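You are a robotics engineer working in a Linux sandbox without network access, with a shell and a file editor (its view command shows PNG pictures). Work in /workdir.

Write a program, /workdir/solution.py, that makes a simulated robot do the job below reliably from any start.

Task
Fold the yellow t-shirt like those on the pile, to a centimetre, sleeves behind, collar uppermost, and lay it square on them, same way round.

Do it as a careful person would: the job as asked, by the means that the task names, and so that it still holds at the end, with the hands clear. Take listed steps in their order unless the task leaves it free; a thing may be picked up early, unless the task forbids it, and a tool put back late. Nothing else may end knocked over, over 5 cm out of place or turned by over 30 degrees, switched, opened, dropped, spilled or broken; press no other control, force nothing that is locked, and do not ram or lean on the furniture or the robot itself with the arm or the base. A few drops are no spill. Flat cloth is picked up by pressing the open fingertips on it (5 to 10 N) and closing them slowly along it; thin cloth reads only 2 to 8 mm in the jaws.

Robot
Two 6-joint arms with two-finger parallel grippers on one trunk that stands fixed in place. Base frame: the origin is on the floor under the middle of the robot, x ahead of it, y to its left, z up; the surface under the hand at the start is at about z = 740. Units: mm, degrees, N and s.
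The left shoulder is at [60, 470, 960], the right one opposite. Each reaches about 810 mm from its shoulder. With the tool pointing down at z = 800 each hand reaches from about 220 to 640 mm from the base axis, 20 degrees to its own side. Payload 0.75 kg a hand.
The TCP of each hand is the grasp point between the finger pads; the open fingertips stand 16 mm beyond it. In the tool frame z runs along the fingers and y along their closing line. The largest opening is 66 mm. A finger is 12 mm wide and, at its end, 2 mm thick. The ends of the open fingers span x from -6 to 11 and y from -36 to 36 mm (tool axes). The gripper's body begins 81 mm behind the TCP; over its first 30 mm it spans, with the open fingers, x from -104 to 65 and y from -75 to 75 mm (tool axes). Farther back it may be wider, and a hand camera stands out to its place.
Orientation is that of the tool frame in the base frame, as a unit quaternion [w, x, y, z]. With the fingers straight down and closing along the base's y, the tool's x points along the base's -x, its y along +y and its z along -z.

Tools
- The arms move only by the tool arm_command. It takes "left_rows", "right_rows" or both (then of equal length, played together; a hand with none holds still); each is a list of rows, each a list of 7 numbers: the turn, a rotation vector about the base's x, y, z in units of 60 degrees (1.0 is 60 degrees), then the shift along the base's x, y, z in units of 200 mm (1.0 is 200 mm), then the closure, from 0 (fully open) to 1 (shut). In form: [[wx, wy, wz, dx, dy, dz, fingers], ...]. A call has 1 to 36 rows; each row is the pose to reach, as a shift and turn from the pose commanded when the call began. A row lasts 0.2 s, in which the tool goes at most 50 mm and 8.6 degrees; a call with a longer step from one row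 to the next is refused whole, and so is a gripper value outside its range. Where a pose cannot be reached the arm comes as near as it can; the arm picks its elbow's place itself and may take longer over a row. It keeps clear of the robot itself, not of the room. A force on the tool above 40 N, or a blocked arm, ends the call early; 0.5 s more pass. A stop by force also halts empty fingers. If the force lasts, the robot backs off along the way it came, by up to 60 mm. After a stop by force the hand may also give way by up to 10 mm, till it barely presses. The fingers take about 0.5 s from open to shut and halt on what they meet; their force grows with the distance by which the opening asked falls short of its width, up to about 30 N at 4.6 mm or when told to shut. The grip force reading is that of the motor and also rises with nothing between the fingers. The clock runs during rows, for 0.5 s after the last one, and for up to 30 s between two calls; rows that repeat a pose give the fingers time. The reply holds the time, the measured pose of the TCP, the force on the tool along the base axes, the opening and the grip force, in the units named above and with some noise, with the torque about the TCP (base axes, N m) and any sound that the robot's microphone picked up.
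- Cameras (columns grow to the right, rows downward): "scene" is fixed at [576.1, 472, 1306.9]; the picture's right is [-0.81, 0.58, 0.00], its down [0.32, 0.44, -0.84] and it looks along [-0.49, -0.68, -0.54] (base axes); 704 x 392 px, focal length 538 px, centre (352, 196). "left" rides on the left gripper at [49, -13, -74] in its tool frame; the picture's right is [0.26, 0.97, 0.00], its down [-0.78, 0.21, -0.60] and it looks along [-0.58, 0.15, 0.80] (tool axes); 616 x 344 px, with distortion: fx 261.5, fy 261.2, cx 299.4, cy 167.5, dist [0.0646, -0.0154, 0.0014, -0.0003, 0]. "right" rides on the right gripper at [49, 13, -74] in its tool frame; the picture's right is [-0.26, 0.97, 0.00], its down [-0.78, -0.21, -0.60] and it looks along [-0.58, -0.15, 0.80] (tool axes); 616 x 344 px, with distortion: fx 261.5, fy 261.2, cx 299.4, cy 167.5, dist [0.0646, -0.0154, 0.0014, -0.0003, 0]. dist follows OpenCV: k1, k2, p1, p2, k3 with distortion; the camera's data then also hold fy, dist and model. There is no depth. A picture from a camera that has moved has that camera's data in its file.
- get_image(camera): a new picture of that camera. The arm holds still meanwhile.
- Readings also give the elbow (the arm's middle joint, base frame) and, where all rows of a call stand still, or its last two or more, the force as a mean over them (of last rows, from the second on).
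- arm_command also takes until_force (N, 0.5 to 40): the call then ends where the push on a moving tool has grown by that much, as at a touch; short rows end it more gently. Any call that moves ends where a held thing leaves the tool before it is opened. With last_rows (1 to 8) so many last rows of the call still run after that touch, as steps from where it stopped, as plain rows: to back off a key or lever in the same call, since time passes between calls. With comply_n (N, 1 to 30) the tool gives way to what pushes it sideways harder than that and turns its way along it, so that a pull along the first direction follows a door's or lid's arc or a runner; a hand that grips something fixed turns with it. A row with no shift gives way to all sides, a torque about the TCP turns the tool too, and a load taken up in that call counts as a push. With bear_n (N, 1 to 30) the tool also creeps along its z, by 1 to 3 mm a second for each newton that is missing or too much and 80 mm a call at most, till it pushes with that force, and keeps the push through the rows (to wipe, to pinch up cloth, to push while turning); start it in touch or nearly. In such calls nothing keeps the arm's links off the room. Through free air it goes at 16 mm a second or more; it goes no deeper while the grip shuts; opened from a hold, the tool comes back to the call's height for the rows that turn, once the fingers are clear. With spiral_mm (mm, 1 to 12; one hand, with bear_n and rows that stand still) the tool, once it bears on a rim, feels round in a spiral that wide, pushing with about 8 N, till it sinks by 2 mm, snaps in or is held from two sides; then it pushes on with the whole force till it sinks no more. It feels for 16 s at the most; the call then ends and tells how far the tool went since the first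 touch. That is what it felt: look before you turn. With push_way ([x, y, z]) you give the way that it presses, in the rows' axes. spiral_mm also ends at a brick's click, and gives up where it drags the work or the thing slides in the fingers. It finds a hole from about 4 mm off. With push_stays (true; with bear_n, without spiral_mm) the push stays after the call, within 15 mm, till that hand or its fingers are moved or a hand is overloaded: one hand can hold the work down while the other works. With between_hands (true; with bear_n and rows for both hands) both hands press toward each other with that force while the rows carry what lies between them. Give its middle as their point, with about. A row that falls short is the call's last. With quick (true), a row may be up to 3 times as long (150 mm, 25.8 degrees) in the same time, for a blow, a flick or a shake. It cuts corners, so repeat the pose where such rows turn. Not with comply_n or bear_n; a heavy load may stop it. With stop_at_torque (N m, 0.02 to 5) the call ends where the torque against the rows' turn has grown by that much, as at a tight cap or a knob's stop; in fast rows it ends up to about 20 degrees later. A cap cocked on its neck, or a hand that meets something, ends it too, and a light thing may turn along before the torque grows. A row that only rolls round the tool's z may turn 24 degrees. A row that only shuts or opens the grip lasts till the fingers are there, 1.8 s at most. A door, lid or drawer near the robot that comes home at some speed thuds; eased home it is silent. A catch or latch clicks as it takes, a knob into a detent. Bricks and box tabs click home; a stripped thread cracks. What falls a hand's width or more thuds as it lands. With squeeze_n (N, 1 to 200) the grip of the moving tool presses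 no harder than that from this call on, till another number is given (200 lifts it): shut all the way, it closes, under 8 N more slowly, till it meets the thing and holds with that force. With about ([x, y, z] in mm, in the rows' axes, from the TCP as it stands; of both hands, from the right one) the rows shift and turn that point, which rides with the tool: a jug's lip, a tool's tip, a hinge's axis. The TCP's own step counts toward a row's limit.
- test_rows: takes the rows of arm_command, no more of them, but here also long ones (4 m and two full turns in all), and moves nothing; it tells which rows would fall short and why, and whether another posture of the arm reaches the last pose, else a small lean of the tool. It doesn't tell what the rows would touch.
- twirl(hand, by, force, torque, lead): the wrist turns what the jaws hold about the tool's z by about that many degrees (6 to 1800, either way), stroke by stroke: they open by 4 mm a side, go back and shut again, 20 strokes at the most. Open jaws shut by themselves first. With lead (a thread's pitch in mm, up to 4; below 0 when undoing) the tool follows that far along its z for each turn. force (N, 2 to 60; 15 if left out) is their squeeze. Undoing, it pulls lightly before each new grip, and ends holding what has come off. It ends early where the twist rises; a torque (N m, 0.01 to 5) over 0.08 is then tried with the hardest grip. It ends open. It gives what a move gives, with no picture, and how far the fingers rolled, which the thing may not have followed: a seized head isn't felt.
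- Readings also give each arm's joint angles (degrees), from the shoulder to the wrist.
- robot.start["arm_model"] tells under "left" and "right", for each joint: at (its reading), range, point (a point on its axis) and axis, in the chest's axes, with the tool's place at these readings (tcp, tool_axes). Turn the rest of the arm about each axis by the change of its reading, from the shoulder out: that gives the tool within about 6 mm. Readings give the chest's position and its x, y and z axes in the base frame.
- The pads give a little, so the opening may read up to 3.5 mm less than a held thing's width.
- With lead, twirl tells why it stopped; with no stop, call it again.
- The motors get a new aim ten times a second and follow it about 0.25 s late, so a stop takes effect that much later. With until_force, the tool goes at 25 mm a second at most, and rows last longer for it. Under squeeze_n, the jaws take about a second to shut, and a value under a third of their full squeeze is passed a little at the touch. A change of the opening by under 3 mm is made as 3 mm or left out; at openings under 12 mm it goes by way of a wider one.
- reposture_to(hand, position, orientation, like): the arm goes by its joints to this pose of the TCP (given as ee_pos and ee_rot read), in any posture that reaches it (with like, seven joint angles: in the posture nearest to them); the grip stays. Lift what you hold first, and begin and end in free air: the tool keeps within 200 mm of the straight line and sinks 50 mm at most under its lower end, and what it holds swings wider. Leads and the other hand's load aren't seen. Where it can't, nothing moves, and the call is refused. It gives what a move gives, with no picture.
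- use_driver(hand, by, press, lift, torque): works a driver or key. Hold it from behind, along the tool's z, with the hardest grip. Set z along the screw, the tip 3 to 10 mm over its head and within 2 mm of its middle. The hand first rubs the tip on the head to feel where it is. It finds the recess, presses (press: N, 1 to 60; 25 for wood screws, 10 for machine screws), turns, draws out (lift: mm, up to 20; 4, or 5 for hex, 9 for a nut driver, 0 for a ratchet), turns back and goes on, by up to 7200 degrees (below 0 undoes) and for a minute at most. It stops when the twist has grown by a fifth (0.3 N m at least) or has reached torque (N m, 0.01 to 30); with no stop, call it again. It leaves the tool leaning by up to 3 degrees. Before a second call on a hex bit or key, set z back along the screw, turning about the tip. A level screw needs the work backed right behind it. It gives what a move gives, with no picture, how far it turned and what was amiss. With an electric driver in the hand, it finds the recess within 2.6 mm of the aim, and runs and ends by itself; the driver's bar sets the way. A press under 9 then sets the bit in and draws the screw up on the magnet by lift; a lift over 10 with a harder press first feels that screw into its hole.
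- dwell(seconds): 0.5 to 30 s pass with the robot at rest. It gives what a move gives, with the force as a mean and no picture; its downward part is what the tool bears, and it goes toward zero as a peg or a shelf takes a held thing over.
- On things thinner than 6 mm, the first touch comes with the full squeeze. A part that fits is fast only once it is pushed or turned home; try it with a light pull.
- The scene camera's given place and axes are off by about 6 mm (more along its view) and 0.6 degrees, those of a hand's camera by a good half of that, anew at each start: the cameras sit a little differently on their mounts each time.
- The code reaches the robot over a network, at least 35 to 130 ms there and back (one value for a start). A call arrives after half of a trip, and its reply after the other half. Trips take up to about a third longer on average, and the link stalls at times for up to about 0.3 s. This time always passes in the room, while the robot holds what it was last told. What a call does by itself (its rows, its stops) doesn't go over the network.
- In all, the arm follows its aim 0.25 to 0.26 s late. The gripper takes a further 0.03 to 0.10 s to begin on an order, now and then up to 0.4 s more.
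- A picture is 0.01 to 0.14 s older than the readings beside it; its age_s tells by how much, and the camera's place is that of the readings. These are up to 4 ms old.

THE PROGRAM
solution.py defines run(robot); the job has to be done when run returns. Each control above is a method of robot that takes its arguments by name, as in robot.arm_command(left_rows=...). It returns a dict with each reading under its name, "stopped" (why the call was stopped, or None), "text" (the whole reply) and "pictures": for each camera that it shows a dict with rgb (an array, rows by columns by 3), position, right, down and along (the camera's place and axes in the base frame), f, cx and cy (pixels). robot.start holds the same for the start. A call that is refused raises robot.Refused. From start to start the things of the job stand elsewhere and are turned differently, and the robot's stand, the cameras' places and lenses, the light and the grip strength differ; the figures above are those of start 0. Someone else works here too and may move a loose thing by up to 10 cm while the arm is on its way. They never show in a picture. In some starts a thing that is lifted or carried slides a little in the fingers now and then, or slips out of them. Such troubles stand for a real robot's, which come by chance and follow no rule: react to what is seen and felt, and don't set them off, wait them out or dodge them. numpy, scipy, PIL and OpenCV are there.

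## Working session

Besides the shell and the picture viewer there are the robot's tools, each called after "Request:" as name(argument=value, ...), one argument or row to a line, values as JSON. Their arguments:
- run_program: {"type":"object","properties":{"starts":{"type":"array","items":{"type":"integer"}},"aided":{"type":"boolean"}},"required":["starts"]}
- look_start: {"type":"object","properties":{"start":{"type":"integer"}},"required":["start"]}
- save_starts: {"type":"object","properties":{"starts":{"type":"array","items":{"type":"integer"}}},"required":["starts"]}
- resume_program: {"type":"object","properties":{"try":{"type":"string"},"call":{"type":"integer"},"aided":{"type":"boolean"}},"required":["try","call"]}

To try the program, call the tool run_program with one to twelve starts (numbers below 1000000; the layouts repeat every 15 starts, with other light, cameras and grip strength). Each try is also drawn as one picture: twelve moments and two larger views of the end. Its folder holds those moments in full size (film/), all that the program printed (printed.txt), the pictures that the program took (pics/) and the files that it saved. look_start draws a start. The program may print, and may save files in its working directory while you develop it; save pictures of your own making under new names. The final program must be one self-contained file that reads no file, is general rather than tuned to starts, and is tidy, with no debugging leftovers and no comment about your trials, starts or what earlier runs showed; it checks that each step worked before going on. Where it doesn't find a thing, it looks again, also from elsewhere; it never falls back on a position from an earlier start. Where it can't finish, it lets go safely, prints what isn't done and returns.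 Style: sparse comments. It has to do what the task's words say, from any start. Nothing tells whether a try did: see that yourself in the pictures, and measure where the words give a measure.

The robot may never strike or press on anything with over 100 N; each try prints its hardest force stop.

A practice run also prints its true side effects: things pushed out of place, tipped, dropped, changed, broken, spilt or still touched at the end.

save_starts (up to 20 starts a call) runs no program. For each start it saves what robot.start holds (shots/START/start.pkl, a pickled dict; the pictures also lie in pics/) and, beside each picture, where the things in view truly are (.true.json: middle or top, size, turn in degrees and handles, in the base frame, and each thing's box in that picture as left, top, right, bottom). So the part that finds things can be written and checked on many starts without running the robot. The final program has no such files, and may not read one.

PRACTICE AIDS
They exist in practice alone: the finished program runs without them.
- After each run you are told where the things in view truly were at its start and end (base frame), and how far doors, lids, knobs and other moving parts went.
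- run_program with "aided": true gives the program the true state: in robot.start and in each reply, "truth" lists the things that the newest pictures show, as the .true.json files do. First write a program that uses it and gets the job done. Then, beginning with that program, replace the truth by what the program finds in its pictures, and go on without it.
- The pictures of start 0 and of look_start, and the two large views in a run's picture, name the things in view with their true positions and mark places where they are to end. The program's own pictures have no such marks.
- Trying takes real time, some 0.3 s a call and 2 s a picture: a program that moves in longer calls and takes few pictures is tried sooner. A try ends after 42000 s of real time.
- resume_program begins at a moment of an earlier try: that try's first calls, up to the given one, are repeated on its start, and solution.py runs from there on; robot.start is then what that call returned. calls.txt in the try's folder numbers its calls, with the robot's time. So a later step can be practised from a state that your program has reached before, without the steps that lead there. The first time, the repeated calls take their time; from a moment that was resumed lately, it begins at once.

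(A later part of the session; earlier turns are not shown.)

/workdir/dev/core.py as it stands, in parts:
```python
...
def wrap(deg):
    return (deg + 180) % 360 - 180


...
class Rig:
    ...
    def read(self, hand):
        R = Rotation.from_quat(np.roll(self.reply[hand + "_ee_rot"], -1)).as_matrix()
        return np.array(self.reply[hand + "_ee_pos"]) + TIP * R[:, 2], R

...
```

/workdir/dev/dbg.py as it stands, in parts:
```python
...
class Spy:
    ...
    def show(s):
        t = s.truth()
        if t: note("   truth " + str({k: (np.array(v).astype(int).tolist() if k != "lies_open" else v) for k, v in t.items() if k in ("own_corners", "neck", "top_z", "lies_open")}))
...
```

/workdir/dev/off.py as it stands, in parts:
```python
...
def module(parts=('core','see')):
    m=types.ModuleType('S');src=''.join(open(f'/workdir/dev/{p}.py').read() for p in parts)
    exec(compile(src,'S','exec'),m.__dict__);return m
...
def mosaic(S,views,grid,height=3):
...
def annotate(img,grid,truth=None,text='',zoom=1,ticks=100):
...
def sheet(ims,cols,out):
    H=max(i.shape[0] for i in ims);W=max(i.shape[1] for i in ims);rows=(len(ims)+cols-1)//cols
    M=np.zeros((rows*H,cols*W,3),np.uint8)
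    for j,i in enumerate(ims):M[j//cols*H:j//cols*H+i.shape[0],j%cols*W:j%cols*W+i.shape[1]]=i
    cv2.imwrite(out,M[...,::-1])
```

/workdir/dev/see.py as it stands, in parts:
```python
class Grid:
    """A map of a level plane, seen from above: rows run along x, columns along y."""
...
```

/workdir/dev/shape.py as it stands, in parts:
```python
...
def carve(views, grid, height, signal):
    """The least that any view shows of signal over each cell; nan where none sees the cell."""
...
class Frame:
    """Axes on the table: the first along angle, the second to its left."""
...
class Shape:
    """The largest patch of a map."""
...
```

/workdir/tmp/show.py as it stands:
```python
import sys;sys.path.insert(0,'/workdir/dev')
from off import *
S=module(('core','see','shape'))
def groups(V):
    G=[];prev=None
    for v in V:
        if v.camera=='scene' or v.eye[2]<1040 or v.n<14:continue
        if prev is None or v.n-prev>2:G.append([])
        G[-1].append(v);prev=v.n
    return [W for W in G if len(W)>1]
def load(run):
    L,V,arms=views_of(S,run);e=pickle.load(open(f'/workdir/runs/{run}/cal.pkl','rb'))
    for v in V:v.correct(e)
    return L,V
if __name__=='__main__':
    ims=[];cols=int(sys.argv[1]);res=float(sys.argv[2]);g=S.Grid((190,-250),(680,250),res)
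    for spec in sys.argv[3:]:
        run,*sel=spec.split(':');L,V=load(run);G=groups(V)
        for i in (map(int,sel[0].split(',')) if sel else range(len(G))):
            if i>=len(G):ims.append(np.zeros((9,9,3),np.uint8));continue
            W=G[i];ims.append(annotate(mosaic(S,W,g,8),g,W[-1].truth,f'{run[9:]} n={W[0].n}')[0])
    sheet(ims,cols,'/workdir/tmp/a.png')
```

View /workdir/start0/pics/000_scene.png

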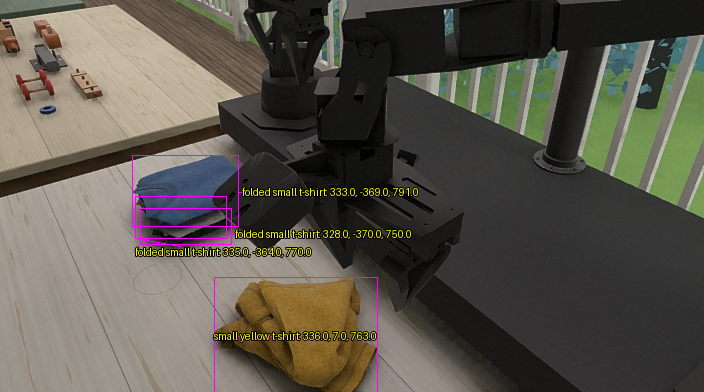

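```bash
cd /workdir; python tmp/show.py 6 2 018_start67 018_start70 018_start60; ls runs/018_start67 runs/018_start67/film; cat runs/018_start67/notes.txt | cut -c1-200 | head -90
```

```text
runs/018_start67:
cal.pkl
calls.txt
film
film.png
log.pkl
notes.txt
pics
printed.txt
solution.py

runs/018_start67/film:
00_0s.png
01_9s.png
02_36s.png
03_48s.png
04_66s.png
05_77s.png
06_97s.png
07_111s.png
08_125s.png
09_143s.png
10_163s.png
11_180s.png
{'comb': ('mid', 3, 0), 'du': -18, 'hd': 90}
[1] t=1.8 r=5 rows=6 | l [ 275  327 1082] e[-55 202  77] F[ 6 -2  2] o65.9 | r [ 283 -328 1081] e[ -31 -166   47] F[6 3 3] o65.9
[5] t=5.5 r=8 rows=14 | l [ 476  329 1022] e[206  -1 -58] F[-7  3 -2] o65.9 | r [ 441 -407 1072] e[161 -77  -8] F[-7 -2 -3] o65.9
[8] t=8.8 r=12 rows=12 | l [ 329  -63 1010] e[-151 -393  -10] F[ 2 -2  2] o65.9 | r [ 443 -281 1060] e[ -2 127 -11] F[-12  -4  -6] o65.9
[11] t=12.1 r=10 rows=12 | l [353  93 979] e[ 25 157 -30] F[ 7 -9  2] o65.9 | r [ 353 -232  986] e[-89  47 -74] F[7 5 2] o65.9
cal 538
push right (462-169j) (505-253j) 285
[14] t=30.0 r=46 rows=12 | l [ 320  378 1040] e[-32 285  52] F[ 6 -2  2] o65.9
[15] t=35.6 r=17 rows=25 | r [ 444 -149  871] e[  92   83 -117] F[-9 -9 -1] o0.0
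[16] t=36.8 r=5 rows=3 | r [ 446 -147  777] e[ -2  -2 -95] F[2 2 3] o0.0
[17] t=39.8 r=64 rows=12 | r [ 490 -249  743] e[  42 -101  -29] F[ 8 10 -2] o0.0
[18] t=41.1 r=10 rows=4 | r [ 488 -230  862] e[-12  26 111] F[ 0  0 -4] o0.0
[19] t=45.0 r=12 rows=16 | r [ 464 -359 1091] e[ -27 -134  214] F[13  4  6] o65.9
   pile [(453, -344, 791, -2), (455, -340, 770, -1), (452, -339, 750, -2)]
[21] t=47.8 r=8 rows=11 | l [302  29 880] e[ -15 -351 -158] F[-4  7  0] o40.0 | r [ 405 -147  890] e[ -54  213 -206] F[1 1 4] o63.0
[22] t=49.2 r=6 rows=4 | l [305  26 789] e[  1   2 -89] F[0 0 3] o40.0 | r [ 405 -147  795] e[  0  -1 -90] F[1 1 2] o63.0
[23] t=50.6 r=41 rows=4 | l [308  24 743] e[  2  -1 -41] F[-4  7 15] o40.0 | r [ 408 -146  744] e[  1   0 -46] F[ 0 -2 10] o62.4
[24] t=52.8 r=171 rows=8 | l [304  30 755] e[-2  7 23] F[ 4 -5 -5] o3.8 | r [ 402 -150  762] e[-7 -6 24] F[ 3  2 -4] o2.6
[25] t=60.7 r=419 rows=35 | l [365 219 846] e[ 60 196  79] F[ 0  0 -5] o39.7 | r [ 369 -214  847] e[-40 -70  74] F[-1  0 -4] o39.4
[26] t=63.1 r=6 rows=9 | l [ 482  198 1077] e[110 -21 225] F[ 4 -3  4] o65.6 | r [ 481 -192 1077] e[106  20 222] F[1 1 2] o65.9
[29] t=66.5 r=7 rows=12 | l [ 319    8 1074] e[-163 -191   -1] F[ 3 -5  4] o65.6 | r [ 301 -322 1077] e[-180 -130   -2] F[6 3 4] o65.9
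   truth {'top_z': 771, 'own_corners': [[607, 139, 745], [585, -147, 751], [374, -211, 741], [396, 196, 742]], 'lies_open': 0.64, 'neck': [475, -17, 746]}
hem [617.16801114 -10.59167114] -2.7889592983621654 3.6495458063652975
[32] t=70.3 r=8 rows=11 | l [419 172 862] e[ 103  163 -215] F[ 3 -2  1] o31.7 | r [ 420 -169  867] e[ 120  155 -209] F[-3 -2  2] o32.0
[33] t=71.6 r=3 rows=3 | l [420 171 793] e[ -1   1 -69] F[ 1 -1  3] o31.7 | r [ 422 -166  794] e[ -1  -1 -71] F[2 1 2] o32.0
[34] t=73.0 r=28 rows=4 | l [421 169 745] e[  0  -1 -41] F[-4  3 14] o32.0 | r [ 424 -165  745] e[  0   1 -45] F[-3 -2 10] o32.0
[35] t=75.0 r=70 rows=7 | l [402 171 760] e[-20   1  26] F[ 4 -2 -4] o4.2 | r [ 407 -163  763] e[-20   1  26] F[ 5  4 -5] o2.6
[36] t=77.2 r=67 rows=8 | l [306 181 781] e[-100   15   12] F[ 4 -2  1] o4.2 | r [ 277 -163  783] e[-133   -3   11] F[3 2 1] o2.6
[37] t=79.2 r=58 rows=7 | l [278 184 835] e[-29   4  58] F[ 0 -1 -3] o26.6 | r [ 247 -166  838] e[-31  -3  58] F[ 0  0 -5] o26.2
[38] t=81.6 r=20 rows=9 | l [ 402  199 1077] e[121  21 237] F[-8  5 -4] o65.6 | r [ 382 -193 1079] e[131 -33 235] F[-7 -7 -6] o65.9
[41] t=84.9 r=7 rows=12 | l [ 261   17 1080] e[-142 -182    4] F[-6  9 -5] o65.6 | r [ 229 -316 1080] e[-156 -122    0] F[4 4 3] o65.9
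   truth {'top_z': 770, 'own_corners': [[584, 144, 742], [569, -151, 750], [288, -222, 749], [303, 210, 748]], 'lies_open': 0.82, 'neck': [338, -17, 752]}
hem [590.6073928   -8.39855414] -2.7369278172754283 2.233929712793686
[44] t=88.6 r=7 rows=11 | l [552   6 846] e[ 293  -11 -232] F[-5  3  2] o0.0
[45] t=90.2 r=13 rows=5 | l [555   0 748] e[   2   -1 -100] F[-8  6 12] o0.0
[46] t=93.2 r=53 rows=12 | r [400  -7 842] e[ 174  311 -234] F[ -8 -11   0] o65.9
[47] t=94.7 r=41 rows=5 | r [361  -6 758] e[-43  -5 -86] F[ 9 13 -3] o65.9
[48] t=96.7 r=56 rows=7 | r [328  -1 745] e[-36  -1 -29] F[ 9 12 -2] o65.9
[49] t=99.3 r=52 rows=10 | r [254   5 866] e[-69  -3 109] F[-1  0 -4] o65.9
[50] t=100.7 r=24 rows=4 | l [553  42 870] e[ -1  41 134] F[ 9 -8 -2] o0.0
[51] t=104.1 r=8 rows=14 | l [ 408  196 1069] e[-146  155  181] F[10 -8  4] o65.9 | r [ 386 -189 1074] e[ 127 -199  190] F[10  9  5] o65.9
[54] t=107.6 r=7 rows=12 | l [ 262   17 1079] e[-141 -182    3] F[-6  9 -6] o65.9 | r [ 228 -317 1080] e[-156 -124    0] F[5 4 2] o65.9
   truth {'top_z': 760, 'own_corners': [[575, 132, 752], [568, -152, 751], [288, -220, 750], [299, 203, 746]], 'lies_open': 0.93, 'neck': [208, -7, 742]}
hem [586.72224895  -9.52150517] 0.8435766841948812 4.533581077207289
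flat [205.27595462  -8.48332888] -0.05293474205818723 4.108632474096589
sleeve 214.0
sleeve 207.5
[57] t=111.1 r=7 rows=10 | l [318 210 865] e[  59  194 -213] F[0 0 2] o37.8 | r [ 323 -213  870] e[  96  106 -206] F[2 1 2] o38.1
[58] t=112.3 r=3 rows=3 | l [320 211 793] e[ -1   2 -67] F[1 0 3] o37.8 | r [ 324 -214  795] e[  2  -1 -68] F[2 2 3] o38.1
[59] t=113.7 r=22 rows=4 | l [323 210 743] e[  2  -1 -43] F[-2  3 13] o37.8 | r [ 325 -211  744] e[  1   1 -44] F[ 0 -1 12] o37.8
[60] t=115.7 r=50 rows=7 | l [311 198 762] e[-12 -12  29] F[ 0  1 -5] o1.9 | r [ 312 -201  765] e[-12  12  30] F[ 0  0 -5] o1.9
[61] t=118.1 r=101 rows=9 | l [299  -3 783] e[ -17 -195   15] F[-5  9  1] o1.9
[62] t=121.1 r=93 rows=12 | l [301 129 934] e[ -2 137 151] F[ 5 -7 -1] o26.2
[63] t=123.4 r=68 rows=8 | r [297 -12 788] e[-19 182  17] F[ -5 -10   1] o1.9
[64] t=125.4 r=27 rows=12 | r [295  19 804] e[-4 26 16] F[  2   2 -10] o26.2
   !! right hand out of reach, approached as far as the arm can: row 7 (row 7: the arm would meet the other arm; short by 14.0 mm and 0.0 degrees)
   !! the right forearm leant on something, up to 8 N
[65] t=126.1 r=2 rows=6 | r [295  19 805] e[0 0 0] F[  1   2 -10] o26.2
   !! right hand out of reach, approached as far as the arm can: row 1 (row 1: the arm would meet the other arm; short by 36.0 mm and 2.0 degrees)
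   !! the right forearm leant on something, up to 8 N
[66] t=126.9 r=2 rows=6 | r [295  19 805] e[0 0 0] F[  2   3 -11] o26.2
   !! right hand out of reach, approached as far as the arm can: row 1 (row 1: the arm would meet the other arm; short by 35.0 mm and 1.0 degrees)
   !! the right forearm leant on something, up to 8 N
[67] t=127.7 r=2 rows=5 | r [296  20 806] e[0 0 0] F[ 1  3 -9] o26.2
   !! right hand out of reach, approached as far as the arm can: row 1 (row 1: the arm would meet the other arm; short by 47.0 mm and 1.0 degrees)
   !! the right forearm leant on something, up to 9 N
[68] t=128.5 r=2 rows=5 | r [296  20 806] e[0 0 0] F[ 4  8 -9] o26.2
   !! right hand out of reach, approached as far as the arm can: row 1 (row 1: the arm would meet the other arm; short by 45.0 mm and 1.0 degrees)
   !! the right forearm leant on something, up to 9 N
[69] t=129.3 r=2 rows=5 | r [296  20 806] e[0 0 0] F[  4   8 -10] o26.2
   !! right hand out of reach, approached as far as the arm can: row 1 (row 1: the arm would meet the other arm; short by 44.0 mm and 1.0 degrees)
   !! the right forearm leant on something, up to 9 N
[70] t=130.1 r=2 rows=20 | l [302 132 945] e[3 1 6] F[ 2 -3  5] o26.2 | r [295  20 807] e[-1  0  1] F[ 4  8 -9] o26.2
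   !! right hand out of reach, approached as far as the arm can: row 1 (row 1: the arm would meet the other arm; short by 45.0 mm and 2.0 degrees)
   !! the right forearm leant on something, up to 9 N
[71] t=131.4 r=2 rows=20 | l [302 136 947] e[-1  4  2] F[-1  0  1] o29.1 | r [294  20 808] e[-1  0  1] F[14 28 -8] o29.1
   !! right hand out of reach, approached as far as the arm can: row 1 (row 1: the arm would meet the other arm; short by 35.0 mm and 2.0 degrees)
   !! the right forearm leant on something, up to 6 N
[72] t=135.8 r=8 rows=19 | l [ 385  188 1079] e[ 83  52 132] F[-9  6 -5] o65.9 | r [ 386 -191 1118] e[  92 -211  310] F[-10  -8  -9] o65.9
   !! right hand out of reach, approached as far as the arm can: row 19 (row 19: joint 5 at its end (1 is at the shoulder); short by 7.0 mm and 8.0 degrees)
[75] t=139.0 r=5 rows=12 | l [ 255    3 1078] e[-130 -185    0] F[ 1 -1  3] o65.9 | r [ 237 -333 1079] e[-149 -142  -39] F[4 3 3] o65.9
   truth {'top_z': 769, 'own_corners': [[579, 56, 750], [547, -147, 752], [269, 16, 761], [287, -32, 745]], 'lies_open': 0.58, 'neck': [210, -9, 742]}
widths [92.  86.  86.  86.5 90.  96. ] [ 96.5  92.5  88.5  85.5 101.5 107. ]
[78] t=142.9 r=6 rows=12 | r [ 533 -149  862] e[ 298  185 -214] F[-11  -8  -2] o38.1
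[79] t=144.1 r=2 rows=3 | r [ 537 -148  791] e[ -2  -4 -74] F[2 2 4] o38.1
[80] t=145.5 r=14 rows=4 | r [ 539 -147  743] e[ -1  -2 -46] F[-10  -7   9] o37.8
[81] t=147.5 r=41 rows=7 | r [ 534 -133  751] e[-8  9 12] F[ 8  6 -5] o1.9
[82] t=149.8 r=42 rows=8 | r [542 -70 758] e[  0  52 -14] F[-11 -11   3] o1.9
[83] t=152.9 r=36 rows=12 | r [ 549 -207  927] e[   2 -144  164] F[11  7  0] o25.9
[84] t=156.3 r=7 rows=14 | l [ 391  189 1068] e[139 188 -10] F[10 -9  4] o65.9 | r [ 390 -201 1072] e[-160    2  132] F[9 8 5] o65.9
```

View /workdir/tmp/a.png

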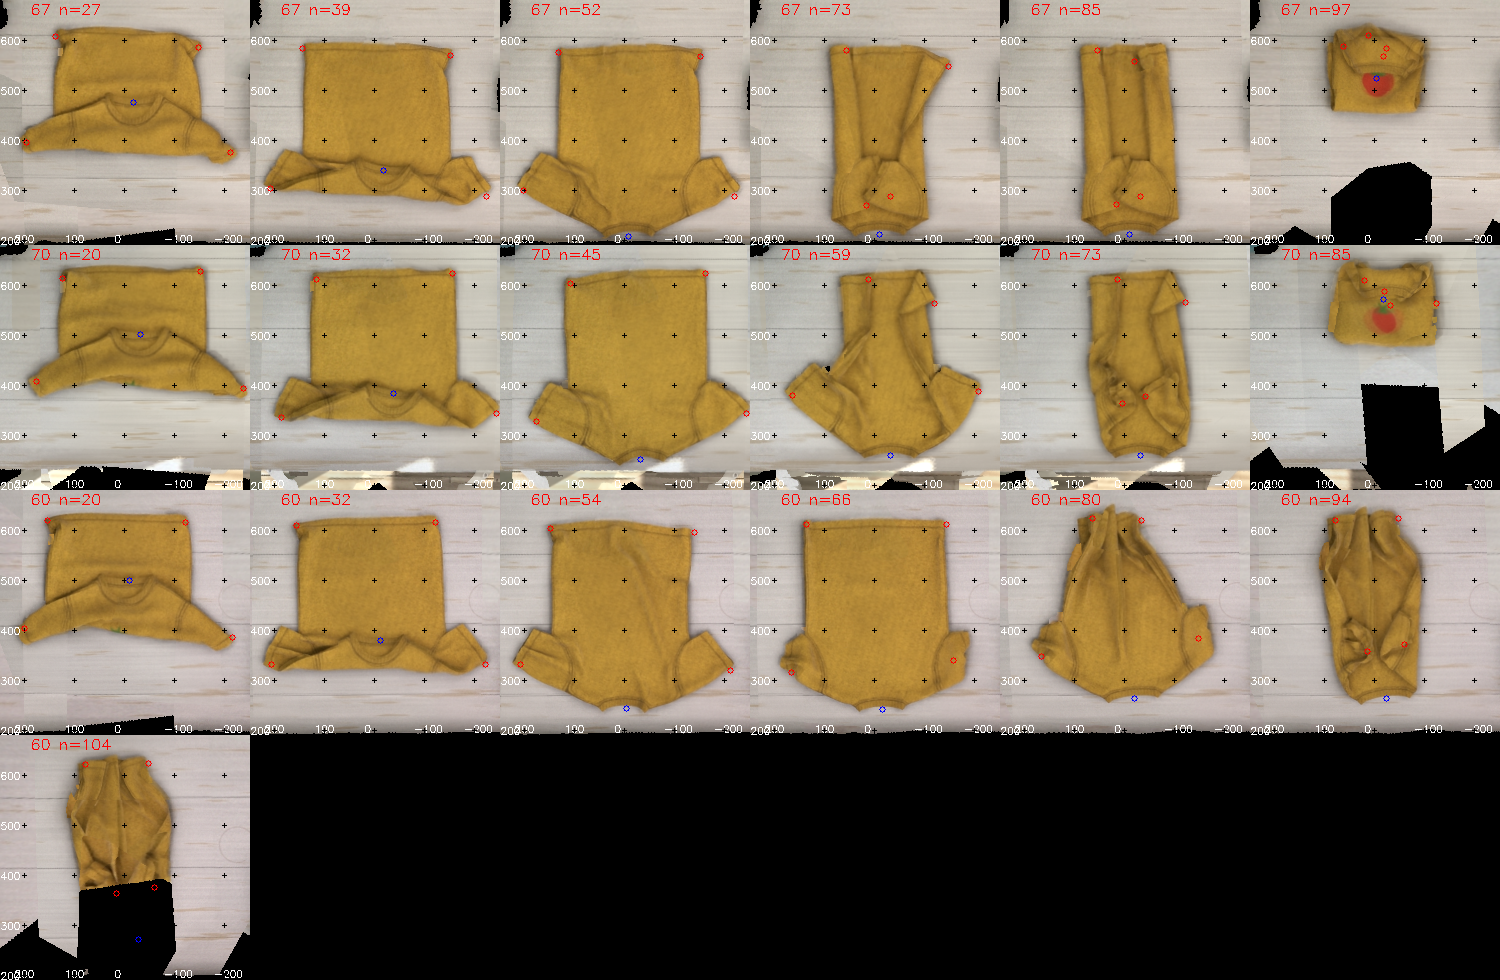

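```bash
cd /workdir; grep -l TRANSFER runs/*/notes.txt; for r in $(grep -l TRANSFER runs/01[56]*/notes.txt); do echo $r; grep -E "^\{|TRANSFER|packet|push|pile|truth" $r | tail -12 | cut -c1-220; done | head -80; cat dev/mont.py
```

```text
runs/010_start26/notes.txt
runs/011_start26/notes.txt
runs/012_start26/notes.txt
runs/013_start26/notes.txt
runs/014_start26/notes.txt
runs/015_start30/notes.txt
runs/015_start31/notes.txt
runs/015_start33/notes.txt
runs/015_start34/notes.txt
runs/015_start35/notes.txt
runs/015_start37/notes.txt
runs/015_start38/notes.txt
runs/015_start39/notes.txt
runs/015_start44/notes.txt
runs/015_start30/notes.txt
   pile [(298, -127, 791, 10), (299, -121, 770, 11), (295, -128, 750, 9)]
push left (282-38j) (282-133j) 284
   pile [(314, -216, 791, 17), (314, -210, 770, 18), (311, -212, 750, 16)]
TRANSFER 84.01045535753065
packet [530. -10.] [ 77.5 108.   84.5] [97.  88.5 90. ] [ 86.5  95.  104.5] [93.5 95.5 92. ]
   truth {'top_z': 837, 'own_corners': [[362, -140, 806], [417, -272, 799], [294, -215, 806], [370, -195, 806]], 'lies_open': 0.32, 'neck': [426, -245, 807]}
   pile [(296, -223, 791, 15), (314, -210, 770, 18), (311, -212, 750, 16)]
push right (294-130j) (300-200j) 284
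   pile [(316, -289, 791, 18), (334, -276, 770, 21), (331, -277, 750, 18)]
push right (309-197j) (354-280j) 279
   pile [(342, -377, 791, 5), (362, -369, 770, 8), (359, -368, 750, 6)]
   truth {'top_z': 837, 'own_corners': [[422, -308, 806], [452, -447, 799], [341, -369, 806], [420, -363, 806]], 'lies_open': 0.32, 'neck': [466, -422, 808]}
runs/015_start31/notes.txt
   pile [(324, -156, 791, 78), (340, -151, 770, 60), (335, -163, 750, 54)]
push right (282-249j) (329-133j) 77
   pile [(357, -95, 791, 79), (367, -106, 770, 62), (361, -119, 750, 56)]
push right (295-184j) (312-139j) 77
   pile [(384, -60, 791, 72), (389, -73, 770, 55), (387, -85, 750, 48)]
push left (298-32j) (423-28j) 330
   pile [(481, -103, 791, 43), (474, -103, 770, 27), (461, -104, 750, 23)]
push right (420-37j) (510-65j) 301
   pile [(532, -160, 791, 27), (525, -155, 770, 12), (511, -156, 750, 8)]
push right (413-146j) (427-132j) 24
   pile [(544, -158, 791, 21), (539, -153, 770, 6), (525, -154, 750, 2)]
   truth {'top_z': 830, 'own_corners': [[466, 43, 743], [542, 55, 756], [651, -105, 744], [597, -187, 808]], 'lies_open': 0.46, 'neck': [577, -258, 785]}
runs/015_start33/notes.txt
packet [522. -24.] [ 85.5 130.5  90. ] [114.  111.5 104.5] [82.  96.5 99.5] [ 87.5 100.  101.5]
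   truth {'top_z': 842, 'own_corners': [[171, -39, 751], [298, 22, 751], [363, -102, 795], [275, -86, 779]], 'lies_open': 0.31, 'neck': [368, -49, 784]}
   pile [(302, -206, 791, 37), (315, -198, 770, 32), (313, -201, 750, 29)]
push left (301-94j) (345-113j) 299
   pile [(314, -227, 791, 21), (329, -210, 770, 18), (325, -210, 750, 18)]
push right (282-143j) (328-196j) 285
   pile [(363, -292, 791, 24), (377, -275, 770, 20), (372, -273, 750, 20)]
push right (326-210j) (403-266j) 282
   pile [(421, -368, 791, 14), (438, -354, 770, 11), (432, -350, 750, 10)]
push right (379-471j) (340-385j) 90
   pile [(424, -314, 791, -16), (436, -320, 770, -13), (432, -318, 750, -12)]
   truth {'top_z': 835, 'own_corners': [[345, -160, 744], [391, -104, 753], [518, -199, 749], [434, -192, 754]], 'lies_open': 0.24, 'neck': [504, -128, 764]}
runs/015_start34/notes.txt
   pile [(294, -178, 791, 6), (293, -169, 770, 6), (289, -169, 750, 5)]
push left (285-88j) (304-156j) 273
   pile [(303, -264, 791, -7), (303, -259, 770, -7), (300, -252, 750, -7)]
push right (314-356j) (337-334j) 88
   pile [(306, -242, 791, 5), (307, -240, 770, 3), (303, -240, 750, 0)]
push right (298-152j) (301-184j) 275
   pile [(306, -279, 791, 2), (308, -279, 770, 0), (303, -276, 750, -2)]
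push right (281-190j) (301-283j) 274
   pile [(326, -386, 791, 1), (328, -386, 770, -1), (323, -383, 750, -3)]
push right (280-297j) (306-362j) 273
   pile [(351, -465, 791, 1), (353, -465, 770, -1), (349, -462, 750, -3)]
   truth {'top_z': 790, 'own_corners': [[325, -217, 749], [431, -209, 750], [453, -282, 749], [333, -323, 751]], 'lies_open': 0.27, 'neck': [353, -192, 746]}
runs/015_start35/notes.txt
packet [523. -37.] [103.  117.  109.5] [102.5 102.5 101. ] [ 88.  100.5 100. ] [71.5 98.5 97. ]
push right (350-444j) (367-320j) 114
   pile [(293, -254, 791, 36), (292, -260, 770, 36), (290, -262, 750, 34)]
TRANSFER 0.0
packet [523. -37.] [103.  117.  109.5] [102.5 102.5 101. ] [ 88.  100.5 100. ] [71.5 98.5 97. ]
   truth {'top_z': 840, 'own_corners': [[267, -78, 744], [434, -96, 756], [409, -114, 748], [309, -286, 812]], 'lies_open': 0.49, 'neck': [372, -314, 793]}
   pile [(291, -256, 791, 37), (292, -260, 770, 36), (290, -262, 750, 34)]
push right (290-144j) (348-183j) 295
   pile [(312, -296, 791, 15), (315, -292, 770, 15), (311, -294, 750, 13)]
push right (289-209j) (297-240j) 285
   pile [(327, -332, 791, 20), (330, -328, 770, 20), (326, -329, 750, 17)]
   truth {'top_z': 835, 'own_corners': [[291, -156, 752], [507, -197, 751], [483, -221, 754], [337, -366, 812]], 'lies_open': 0.5, 'neck': [390, -411, 794]}
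runs/015_start37/notes.txt
   pile [(296, -216, 791, 35), (330, -192, 770, 35), (331, -192, 750, 34)]
push right (298-104j) (342-125j) 297
   pile [(309, -235, 791, 21), (350, -212, 770, 21), (351, -211, 750, 21)]
push right (297-143j) (379-237j) 273
   pile [(375, -332, 791, 16), (418, -313, 770, 16), (418, -311, 750, 16)]
push right (379-425j) (402-332j) 113
   pile [(394, -234, 791, -1), (436, -242, 770, -2), (434, -245, 750, -3)]
push right (352-143j) (359-191j) 272
   pile [(411, -266, 791, 8), (448, -258, 770, 3), (445, -260, 750, 2)]
push right (312-280j) (353-305j) 14
   pile [(448, -267, 791, 19), (449, -258, 770, 3), (445, -260, 750, 2)]
   truth {'top_z': 837, 'own_corners': [[527, -199, 803], [561, -317, 803], [493, -278, 806], [549, -210, 789]], 'lies_open': 0.28, 'neck': [584, -231, 774]}
runs/015_start38/notes.txt
packet [527.  -0.] [ 86.  134.5  91. ] [106.5  98.   95.5] [ 95.5 103.5 108. ] [101.5 101.   98.5]
import sys,glob
from PIL import Image, ImageDraw
def mont(files,out,cols=2,scale=1.0):
    ims=[Image.open(f).convert('RGB') for f in files]
    W=int(max(i.size[0] for i in ims)*scale);H=int(max(i.size[1] for i in ims)*scale)
    rows=(len(ims)+cols-1)//cols
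    M=Image.new('RGB',(W*cols,H*rows))
    for j,(im,f) in enumerate(zip(ims,files)):
        im=im.resize((int(im.size[0]*scale),int(im.size[1]*scale)),Image.LANCZOS)
        ImageDraw.Draw(im).text((2,2),f.split('/')[-1],fill=(255,0,0))
        M.paste(im,((j%cols)*W,(j//cols)*H))
    M.save(out)
if __name__=='__main__':
    mont(sys.argv[4:],sys.argv[1],int(sys.argv[2]),float(sys.argv[3]))
```

```bash
cd /workdir; python - <<'E'
import sys;sys.path[:0]=['/workdir/dev','/workdir/tmp']
from off import *
import show,re
S=show.S;ims=[]
for run in ['011_start26','012_start26','013_start26','014_start26','015_start30','015_start37','015_start38','015_start39','015_start44']:
    L,V=show.load(run);txt=open(f'runs/{run}/notes.txt').read().split('TRANSFER')
    n0=int(re.findall(r'\[(\d+)\] t=',txt[1])[0]);sc=[v for v in V if v.camera=='scene' and v.n>n0]
    for v in sc[:2]:ims.append(cv2.putText(cv2.resize(v.rgb[20:330,100:560],None,fx=.7,fy=.7),run,(5,15),0,.5,(255,0,0)))
    if len(sc)==1:ims.append(ims[-1]*0)
sheet(ims,6,'tmp/a.png')
E
grep -E "^\{" runs/015_start{30,37,38,39,44}/notes.txt; grep -A8 TRANSFER runs/014_start26/notes.txt | cut -c1-200
```

```text
runs/015_start30/notes.txt:{}
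runs/015_start37/notes.txt:{'rise': 0.95, 'brush': 1, 'w': 74}
runs/015_start38/notes.txt:{'away': 0, 'two': 0, 'hrise': 70}
runs/015_start39/notes.txt:{'hem_in': 40, 'slack': 0, 'tbrush': 0.8}
runs/015_start44/notes.txt:{'brush': 0, 'hd': 60}
TRANSFER
packet [ 5.25350789e+02 -7.73922187e-02] [ 89.5 110.5  91.5] [109.5  98.  105. ] [102.  101.5 104.5] [ 98.5 109.   94.5]
[59] t=256.8 r=6 rows=11 | l [433  70 879] e[  97 -313 -159] F[-5  5  1] o44.0 | r [438 -65 890] e[  98  200 -204] F[2 0 3] o44.0
[60] t=258.1 r=3 rows=3 | l [435  68 801] e[ -4   2 -71] F[ 1 -1  3] o44.0 | r [437 -66 807] e[ -3  -4 -70] F[1 1 3] o44.0
[61] t=259.6 r=19 rows=4 | l [436  66 749] e[ -2   0 -39] F[-6  4  9] o44.0 | r [438 -65 751] e[ -3  -3 -41] F[-5 -5  5] o44.0
[62] t=261.7 r=63 rows=7 | l [452  69 763] e[12  5 29] F[ 1  0 -5] o6.4 | r [454 -66 765] e[10 -7 28] F[ 2  2 -5] o5.3
[64] t=269.1 r=131 rows=32 | l [ 503 -142 1001] e[  40 -204  231] F[-8 10  0] o6.2 | r [ 560 -248 1004] e[  94 -188  231] F[6 6 3] o3.3
[66] t=272.4 r=70 rows=12 | l [ 337 -215  838] e[-169  -71 -160] F[-1  3  2] o5.9 | r [ 394 -327  834] e[-173  -69 -163] F[ 5  6 -3] o3.1
[68] t=274.6 r=51 rows=7 | l [ 315 -225  893] e[-22  -7  63] F[ 0 -1 -3] o26.0 | r [ 377 -348  912] e[-24 -18  87] F[ 1  0 -4] o26.2
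```

View /workdir/tmp/a.png

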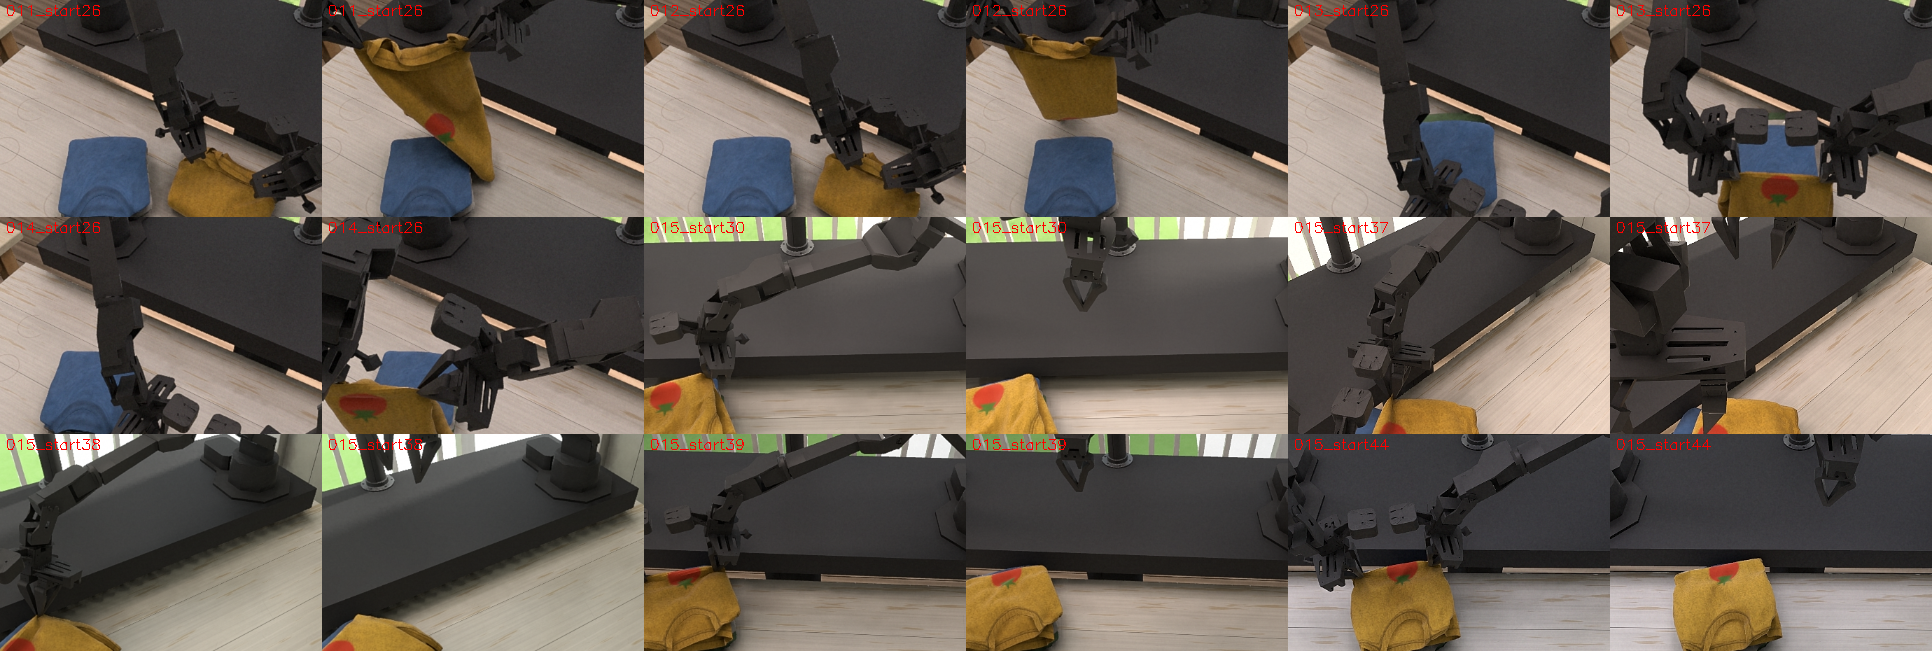

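```bash
cd /workdir; cat > tmp/t10.py <<'E'
import sys;sys.path[:0]=['/workdir/dev','/workdir/tmp']
from off import *
import show,pickle,glob
S=module(('core','see','shape','prim','push','dbg'))
def tp(truth):
    T=sorted([t for t in truth or [] if 'folded' in t['name']],key=lambda t:-t['centre'][2])
    return T[0] if T else None
ims=[]
for run in ['018_start60','018_start64','018_start69','018_start72','018_start74','015_start31']:
    L,V=show.load(run);V=[v for v in V if 0<v.n<14 and v.camera!='scene']
    t=[tp(v.truth) for v in V if tp(v.truth)][0];print(run,t)
    F=S.Frame(t['centre'][:2],S.wrap(t['yaw']+90));g=S.Grid((-130,-130),(130,130),1.0);g2=S.Grid((-130,-130),(130,130),1.0);g2.xy=F(g.xy)
    for v in (V[3],V[5]):
        im,px=annotate(mosaic(S,[v],g2,55),g,None,run,ticks=50)
        cv2.rectangle(im,px([99.5,90]),px([-99.5,-90]),(255,0,0));ims.append(im)
sheet(ims[0::2]+ims[1::2],6,'tmp/a.png')
E
python tmp/t10.py
```

```text
018_start60 {'name': 'folded small t-shirt', 'centre': [333.0, -369.0, 791.0], 'size': [180.0, 199.0, 20.0], 'yaw': -93.0, 'tilt': 0, 'foot_top_z': [781.0, 801.0]}
018_start64 {'name': 'folded small t-shirt', 'centre': [380.0, -417.0, 791.0], 'size': [180.0, 199.0, 20.0], 'yaw': -84.0, 'tilt': 0, 'foot_top_z': [781.0, 801.0]}
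018_start69 {'name': 'folded small t-shirt', 'centre': [341.0, -170.0, 791.0], 'size': [180.0, 199.0, 20.0], 'yaw': -106.0, 'tilt': 0, 'foot_top_z': [781.0, 801.0]}
018_start72 {'name': 'folded small t-shirt', 'centre': [366.0, -243.0, 791.0], 'size': [180.0, 199.0, 20.0], 'yaw': -87.0, 'tilt': 0, 'foot_top_z': [781.0, 801.0]}
018_start74 {'name': 'folded small t-shirt', 'centre': [353.0, -411.0, 791.0], 'size': [180.0, 199.0, 20.0], 'yaw': -90.0, 'tilt': 0, 'foot_top_z': [781.0, 801.0]}
015_start31 {'name': 'folded small t-shirt', 'centre': [544.0, -160.0, 791.0], 'size': [180.0, 199.0, 20.0], 'yaw': -78.0, 'tilt': 0, 'foot_top_z': [781.0, 801.0]}
```

View /workdir/tmp/a.png

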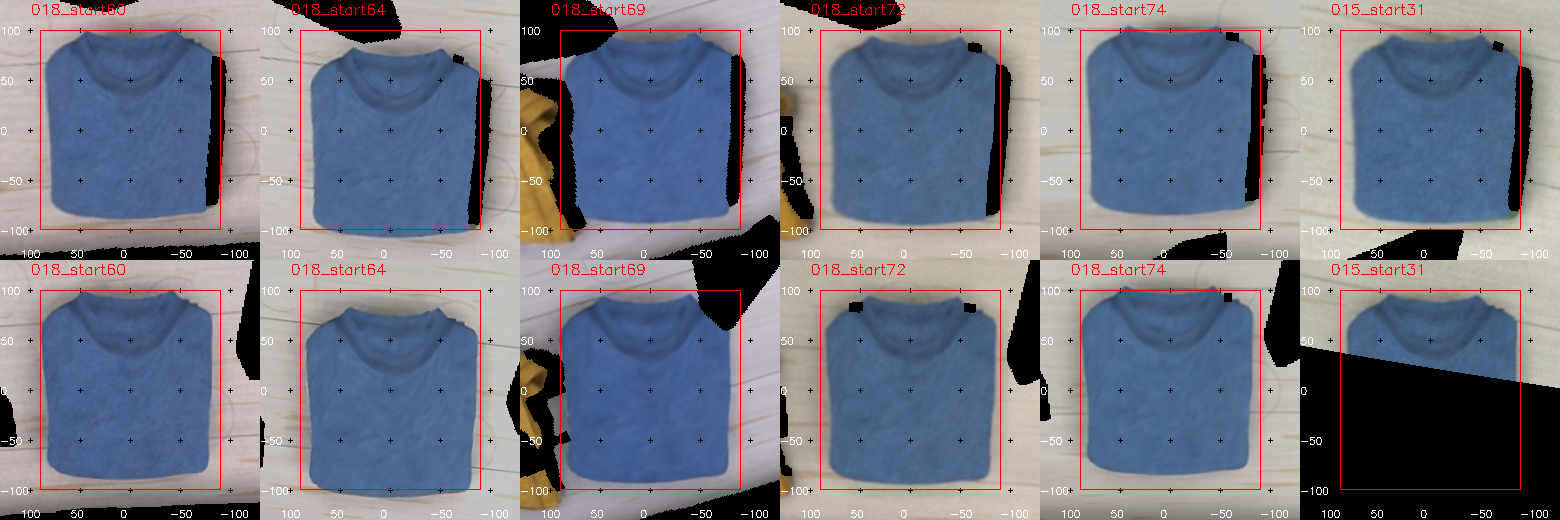

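```bash
cd /workdir; cat > tmp/t11.py <<'E'
import sys;sys.path[:0]=['/workdir/dev','/workdir/tmp']
from off import *
import show,pickle,glob
S=module(('core','see','shape','prim','push','dbg'))
def tp(truth):
    T=sorted([t for t in truth or [] if 'folded' in t['name']],key=lambda t:-t['centre'][2])
    return T[0] if T else None
blue=lambda c:np.log(c.rgb[...,2]/c.rgb[...,:2].max(-1))
for run in ['018_start60','018_start64','018_start65','018_start70','018_start74','016_start45','016_start49','016_start59']:
    L,V=show.load(run);V=[v for v in V if 0<v.n]
    t=[tp(v.truth) for v in V if tp(v.truth)][0]
    V=[v for v in V if tp(v.truth) is None or np.abs(np.subtract(tp(v.truth)['centre'],t['centre'])).max()<1.5][:16]
    F=S.Frame(t['centre'][:2],S.wrap(t['yaw']+90));g=S.Grid((-150,-150),(150,150),1.0);g2=S.Grid((-150,-150),(150,150),1.0);g2.xy=F(g.xy)
    print(run,len(V))
    for h in (30,40,45,50,55,60,70):
        b=S.carve(V,g2,h,blue)
        try:sh=S.Shape(g,b>0.15,np.isnan(b))
        except Exception:continue
        print('  ',h,sh.area,sh.middle.round(1),np.ptp(sh.rim,axis=0))
E
python tmp/t11.py; cat shots/0/pics/000_scene.true.json | head -c 1500
```

```text
018_start60 16
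   30 26758.0 [ 7.2 -3. ] [191. 171.]
   40 28800.0 [5.1 1. ] [189. 172.]
   45 29511.0 [4.1 2.3] [188. 173.]
   50 29126.0 [3.9 1. ] [189. 171.]
   55 27735.0 [3.8 0.2] [185. 166.]
   60 25961.0 [4.1 0.6] [182. 161.]
   70 22505.0 [4.8 1.6] [176. 151.]
018_start64 16
   30 26671.0 [-11.2  -7.9] [194. 170.]
   40 28866.0 [-12.2  -3.7] [193. 171.]
   45 29484.0 [-13.   -2.4] [190. 173.]
   50 29175.0 [-13.9  -3.2] [189. 170.]
   55 27769.0 [-14.6  -4.1] [184. 166.]
   60 25576.0 [-14.1  -3.3] [177. 160.]
   70 21104.0 [-12.1  -0.8] [166. 147.]
018_start65 9
   30 27681.0 [-5.1 -4.8] [196. 171.]
   40 29200.0 [-4.4 -1.8] [191. 169.]
   45 29797.0 [-4.7 -0.6] [190. 173.]
   50 29246.0 [-5.4 -1.8] [189. 170.]
   55 27804.0 [-5.9 -2.8] [183. 166.]
   60 25898.0 [-5.4 -2.5] [182. 161.]
   70 21991.0 [-3.5 -1.3] [175. 151.]
018_start70 16
   30 25652.0 [  6.9 -10.6] [188. 166.]
   40 28513.0 [ 2.7 -4.3] [189. 172.]
   45 29727.0 [ 0.9 -1.9] [191. 174.]
   50 29339.0 [-0.2 -2.4] [188. 170.]
   55 27793.0 [-1.9 -3.4] [182. 166.]
   60 25713.0 [-3.2 -3.3] [175. 160.]
   70 21915.0 [-5.3 -3.2] [164. 148.]
018_start74 16
   30 25975.0 [ 8.4 -5. ] [195. 156.]
   40 28693.0 [7.8 0.4] [193. 169.]
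   45 29539.0 [7.4 1.9] [190. 173.]
   50 29052.0 [7.  0.6] [189. 169.]
   55 27128.0 [7.2 0.4] [181. 161.]
   60 24491.0 [8.7 2. ] [174. 151.]
   70 19366.0 [12.1  5.8] [160. 133.]
016_start45 16
   30 26692.0 [ 6.4 -3.4] [192. 170.]
   40 28748.0 [4.3 0.6] [190. 171.]
   45 29402.0 [3.2 1.8] [187. 172.]
   50 28928.0 [2.8 0.3] [188. 169.]
   55 27338.0 [2.5 0.1] [185. 162.]
   60 25144.0 [2.9 1.5] [180. 154.]
   70 20750.0 [4.1 4.8] [169. 134.]
016_start49 16
   30 26151.0 [-13.3  -8. ] [197. 168.]
   40 28532.0 [-14.6  -3.8] [193. 171.]
   45 29526.0 [-15.3  -1.6] [191. 173.]
   50 29233.0 [-16.   -2.2] [189. 170.]
   55 27673.0 [-16.1  -3.1] [183. 166.]
   60 25528.0 [-15.2  -2.7] [179. 159.]
   70 21298.0 [-12.9  -1.6] [171. 148.]
016_start59 16
   30 26711.0 [10.5 -4.5] [195. 170.]
   40 29089.0 [8.7 0.1] [193. 172.]
   45 29781.0 [7.7 1.6] [191. 173.]
   50 29198.0 [7.1 0.4] [189. 170.]
   55 27621.0 [ 7.1 -0.4] [183. 164.]
   60 25522.0 [7.9 0.3] [178. 158.]
   70 21278.0 [10.   2.2] [171. 146.]
{"time_s": 0.0, "things": [{"name": "small yellow t-shirt", "centre": [336.0, 7.0, 763.0], "corners": [[432.0, -36.0, 742.0], [337.0, 128.0, 745.0], [217.0, -31.0, 754.0], [354.0, -105.0, 763.0]], "top_z": 800.0, "own_corners": [[245.0, 19.0, 742.0], [291.0, -60.0, 755.0], [357.0, -94.0, 751.0], [338.0, 115.0, 741.0]], "lies_open": 0.24, "neck": [425.0, -61.0, 754.0], "box": [214, 277, 377, 392]}, {"name": "folded small t-shirt", "centre": [333.0, -369.0, 791.0], "size": [180.0, 199.0, 20.0], "yaw": -93.0, "tilt": 0, "foot_top_z": [781.0, 801.0], "box": [132, 155, 238, 226]}, {"name": "folded small t-shirt", "centre": [335.0, -364.0, 770.0], "size": [180.0, 199.0, 20.0], "yaw": -92.0, "tilt": 0, "foot_top_z": [758.0, 783.0], "box": [135, 196, 226, 238]}, {"name": "folded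 small t-shirt", "centre": [328.0, -370.0, 750.0], "size": [180.0, 199.0, 20.0], "yaw": -94.0, "tilt": 0, "foot_top_z": [737.0, 762.0], "box": [140, 208, 231, 244]}]}
```

```bash
cd /workdir; python - <<'E'
import re,glob,numpy as np
R={}
for f in sorted(glob.glob('runs/01[68]_*/notes.txt')):
    k=int(re.search(r'start(\d+)',f).group(1));t=open(f).read().split('\n');o=[]
    for a,b in zip(t,t[1:]):
        if a.startswith('   truth') and b.startswith('hem ['):
            T=eval(a[9:]);v=[float(x) for x in re.findall(r'-?\d+\.?\d*(?:e-?\d+)?',b)]
            c=np.array(T['own_corners'][:2])[:,:2].mean(0)
            if v[3]<3:o.append(tuple(map(int,np.round(np.array(v[:2])-c))))
    R.setdefault(k%15,[]).append((k,o))
for l in sorted(R):print(l,R[l])
E
python - <<'E'
import json
for k in (0,4,14,5,10):
    for t in json.load(open(f'/workdir/shots/{k}/pics/000_scene.true.json'))['things']:
        if 'folded' in t['name']:print(k,t)
E
```

```text
0 [(45, []), (60, [(12, -5), (10, -3)])]
3 [(48, []), (63, [(12, -7)])]
4 [(49, []), (64, [(0, -14), (-2, -10), (-4, -7)])]
5 [(50, []), (65, [(4, -7), (3, -6)])]
7 [(52, []), (67, [(14, -5)])]
8 [(53, []), (68, [(-600, -10), (9, -12), (-584, -14)])]
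9 [(54, []), (69, [])]
10 [(55, []), (70, [(13, -4), (11, 4)])]
11 [(56, []), (71, [(0, -1), (2, -8)])]
12 [(57, []), (72, [(6, -11)])]
13 [(58, []), (73, [(5, -18), (-585, -13)])]
14 [(59, []), (74, [(9, 0), (12, -1)])]
0 {'name': 'folded small t-shirt', 'centre': [333.0, -369.0, 791.0], 'size': [180.0, 199.0, 20.0], 'yaw': -93.0, 'tilt': 0, 'foot_top_z': [781.0, 801.0], 'box': [132, 155, 238, 226]}
0 {'name': 'folded small t-shirt', 'centre': [335.0, -364.0, 770.0], 'size': [180.0, 199.0, 20.0], 'yaw': -92.0, 'tilt': 0, 'foot_top_z': [758.0, 783.0], 'box': [135, 196, 226, 238]}
0 {'name': 'folded small t-shirt', 'centre': [328.0, -370.0, 750.0], 'size': [180.0, 199.0, 20.0], 'yaw': -94.0, 'tilt': 0, 'foot_top_z': [737.0, 762.0], 'box': [140, 208, 231, 244]}
4 {'name': 'folded small t-shirt', 'centre': [380.0, -417.0, 791.0], 'size': [180.0, 199.0, 20.0], 'yaw': -84.0, 'tilt': 0, 'foot_top_z': [781.0, 801.0], 'box': [41, 190, 192, 309]}
4 {'name': 'folded small t-shirt', 'centre': [381.0, -408.0, 770.0], 'size': [180.0, 199.0, 20.0], 'yaw': -83.0, 'tilt': 0, 'foot_top_z': [758.0, 783.0], 'box': [55, 212, 197, 316]}
4 {'name': 'folded small t-shirt', 'centre': [376.0, -415.0, 750.0], 'size': [180.0, 199.0, 20.0], 'yaw': -86.0, 'tilt': 0, 'foot_top_z': [737.0, 762.0], 'box': [69, 222, 199, 319]}
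14 {'name': 'folded small t-shirt', 'centre': [353.0, -411.0, 791.0], 'size': [180.0, 199.0, 20.0], 'yaw': -90.0, 'tilt': 0, 'foot_top_z': [781.0, 801.0], 'box': [15, 214, 179, 326]}
14 {'name': 'folded small t-shirt', 'centre': [354.0, -406.0, 770.0], 'size': [180.0, 199.0, 20.0], 'yaw': -89.0, 'tilt': 0, 'foot_top_z': [758.0, 783.0], 'box': [27, 238, 185, 337]}
14 {'name': 'folded small t-shirt', 'centre': [349.0, -412.0, 750.0], 'size': [180.0, 199.0, 20.0], 'yaw': -92.0, 'tilt': 0, 'foot_top_z': [737.0, 762.0], 'box': [31, 248, 187, 342]}
5 {'name': 'folded small t-shirt', 'centre': [326.0, -330.0, 791.0], 'size': [180.0, 199.0, 20.0], 'yaw': -77.0, 'tilt': 0, 'foot_top_z': [781.0, 801.0], 'box': [419, 149, 539, 233]}
5 {'name': 'folded small t-shirt', 'centre': [325.0, -321.0, 770.0], 'size': [180.0, 199.0, 20.0], 'yaw': -76.0, 'tilt': 0, 'foot_top_z': [758.0, 783.0], 'box': [416, 187, 529, 243]}
5 {'name': 'folded small t-shirt', 'centre': [321.0, -329.0, 750.0], 'size': [180.0, 199.0, 20.0], 'yaw': -79.0, 'tilt': 0, 'foot_top_z': [737.0, 762.0], 'box': [420, 196, 537, 251]}
10 {'name': 'folded small t-shirt', 'centre': [504.0, -377.0, 791.0], 'size': [180.0, 199.0, 20.0], 'yaw': -88.0, 'tilt': 0, 'foot_top_z': [781.0, 801.0], 'box': [22, 314, 189, 392]}
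10 {'name': 'folded small t-shirt', 'centre': [505.0, -371.0, 770.0], 'size': [180.0, 199.0, 20.0], 'yaw': -87.0, 'tilt': 0, 'foot_top_z': [758.0, 783.0], 'box': [176, 329, 196, 392]}
10 {'name': 'folded small t-shirt', 'centre': [500.0, -379.0, 750.0], 'size': [180.0, 199.0, 20.0], 'yaw': -90.0, 'tilt': 0, 'foot_top_z': [737.0, 762.0], 'box': [187, 341, 197, 374]}
```

```bash
cd /workdir; ls runs | grep -E "start(9|24|39|54|69)$"; python tmp/show.py 6 2 018_start69 016_start54 015_start39:0,1; cp tmp/a.png tmp/b.png; python dev/mont.py tmp/c.png 4 0.5 runs/018_start69/film/0[4-9]* runs/018_start69/film/1*; python - <<'E'
import cv2,numpy as np
a=cv2.imread('tmp/b.png');b=cv2.imread('tmp/c.png');W=max(a.shape[1],b.shape[1]);p=lambda i:np.pad(i,((0,0),(0,W-i.shape[1]),(0,0)));cv2.imwrite('tmp/a.png',np.vstack([p(a),p(b)]))
E
```

```text
009_start24
015_start39
016_start54
018_start69
```

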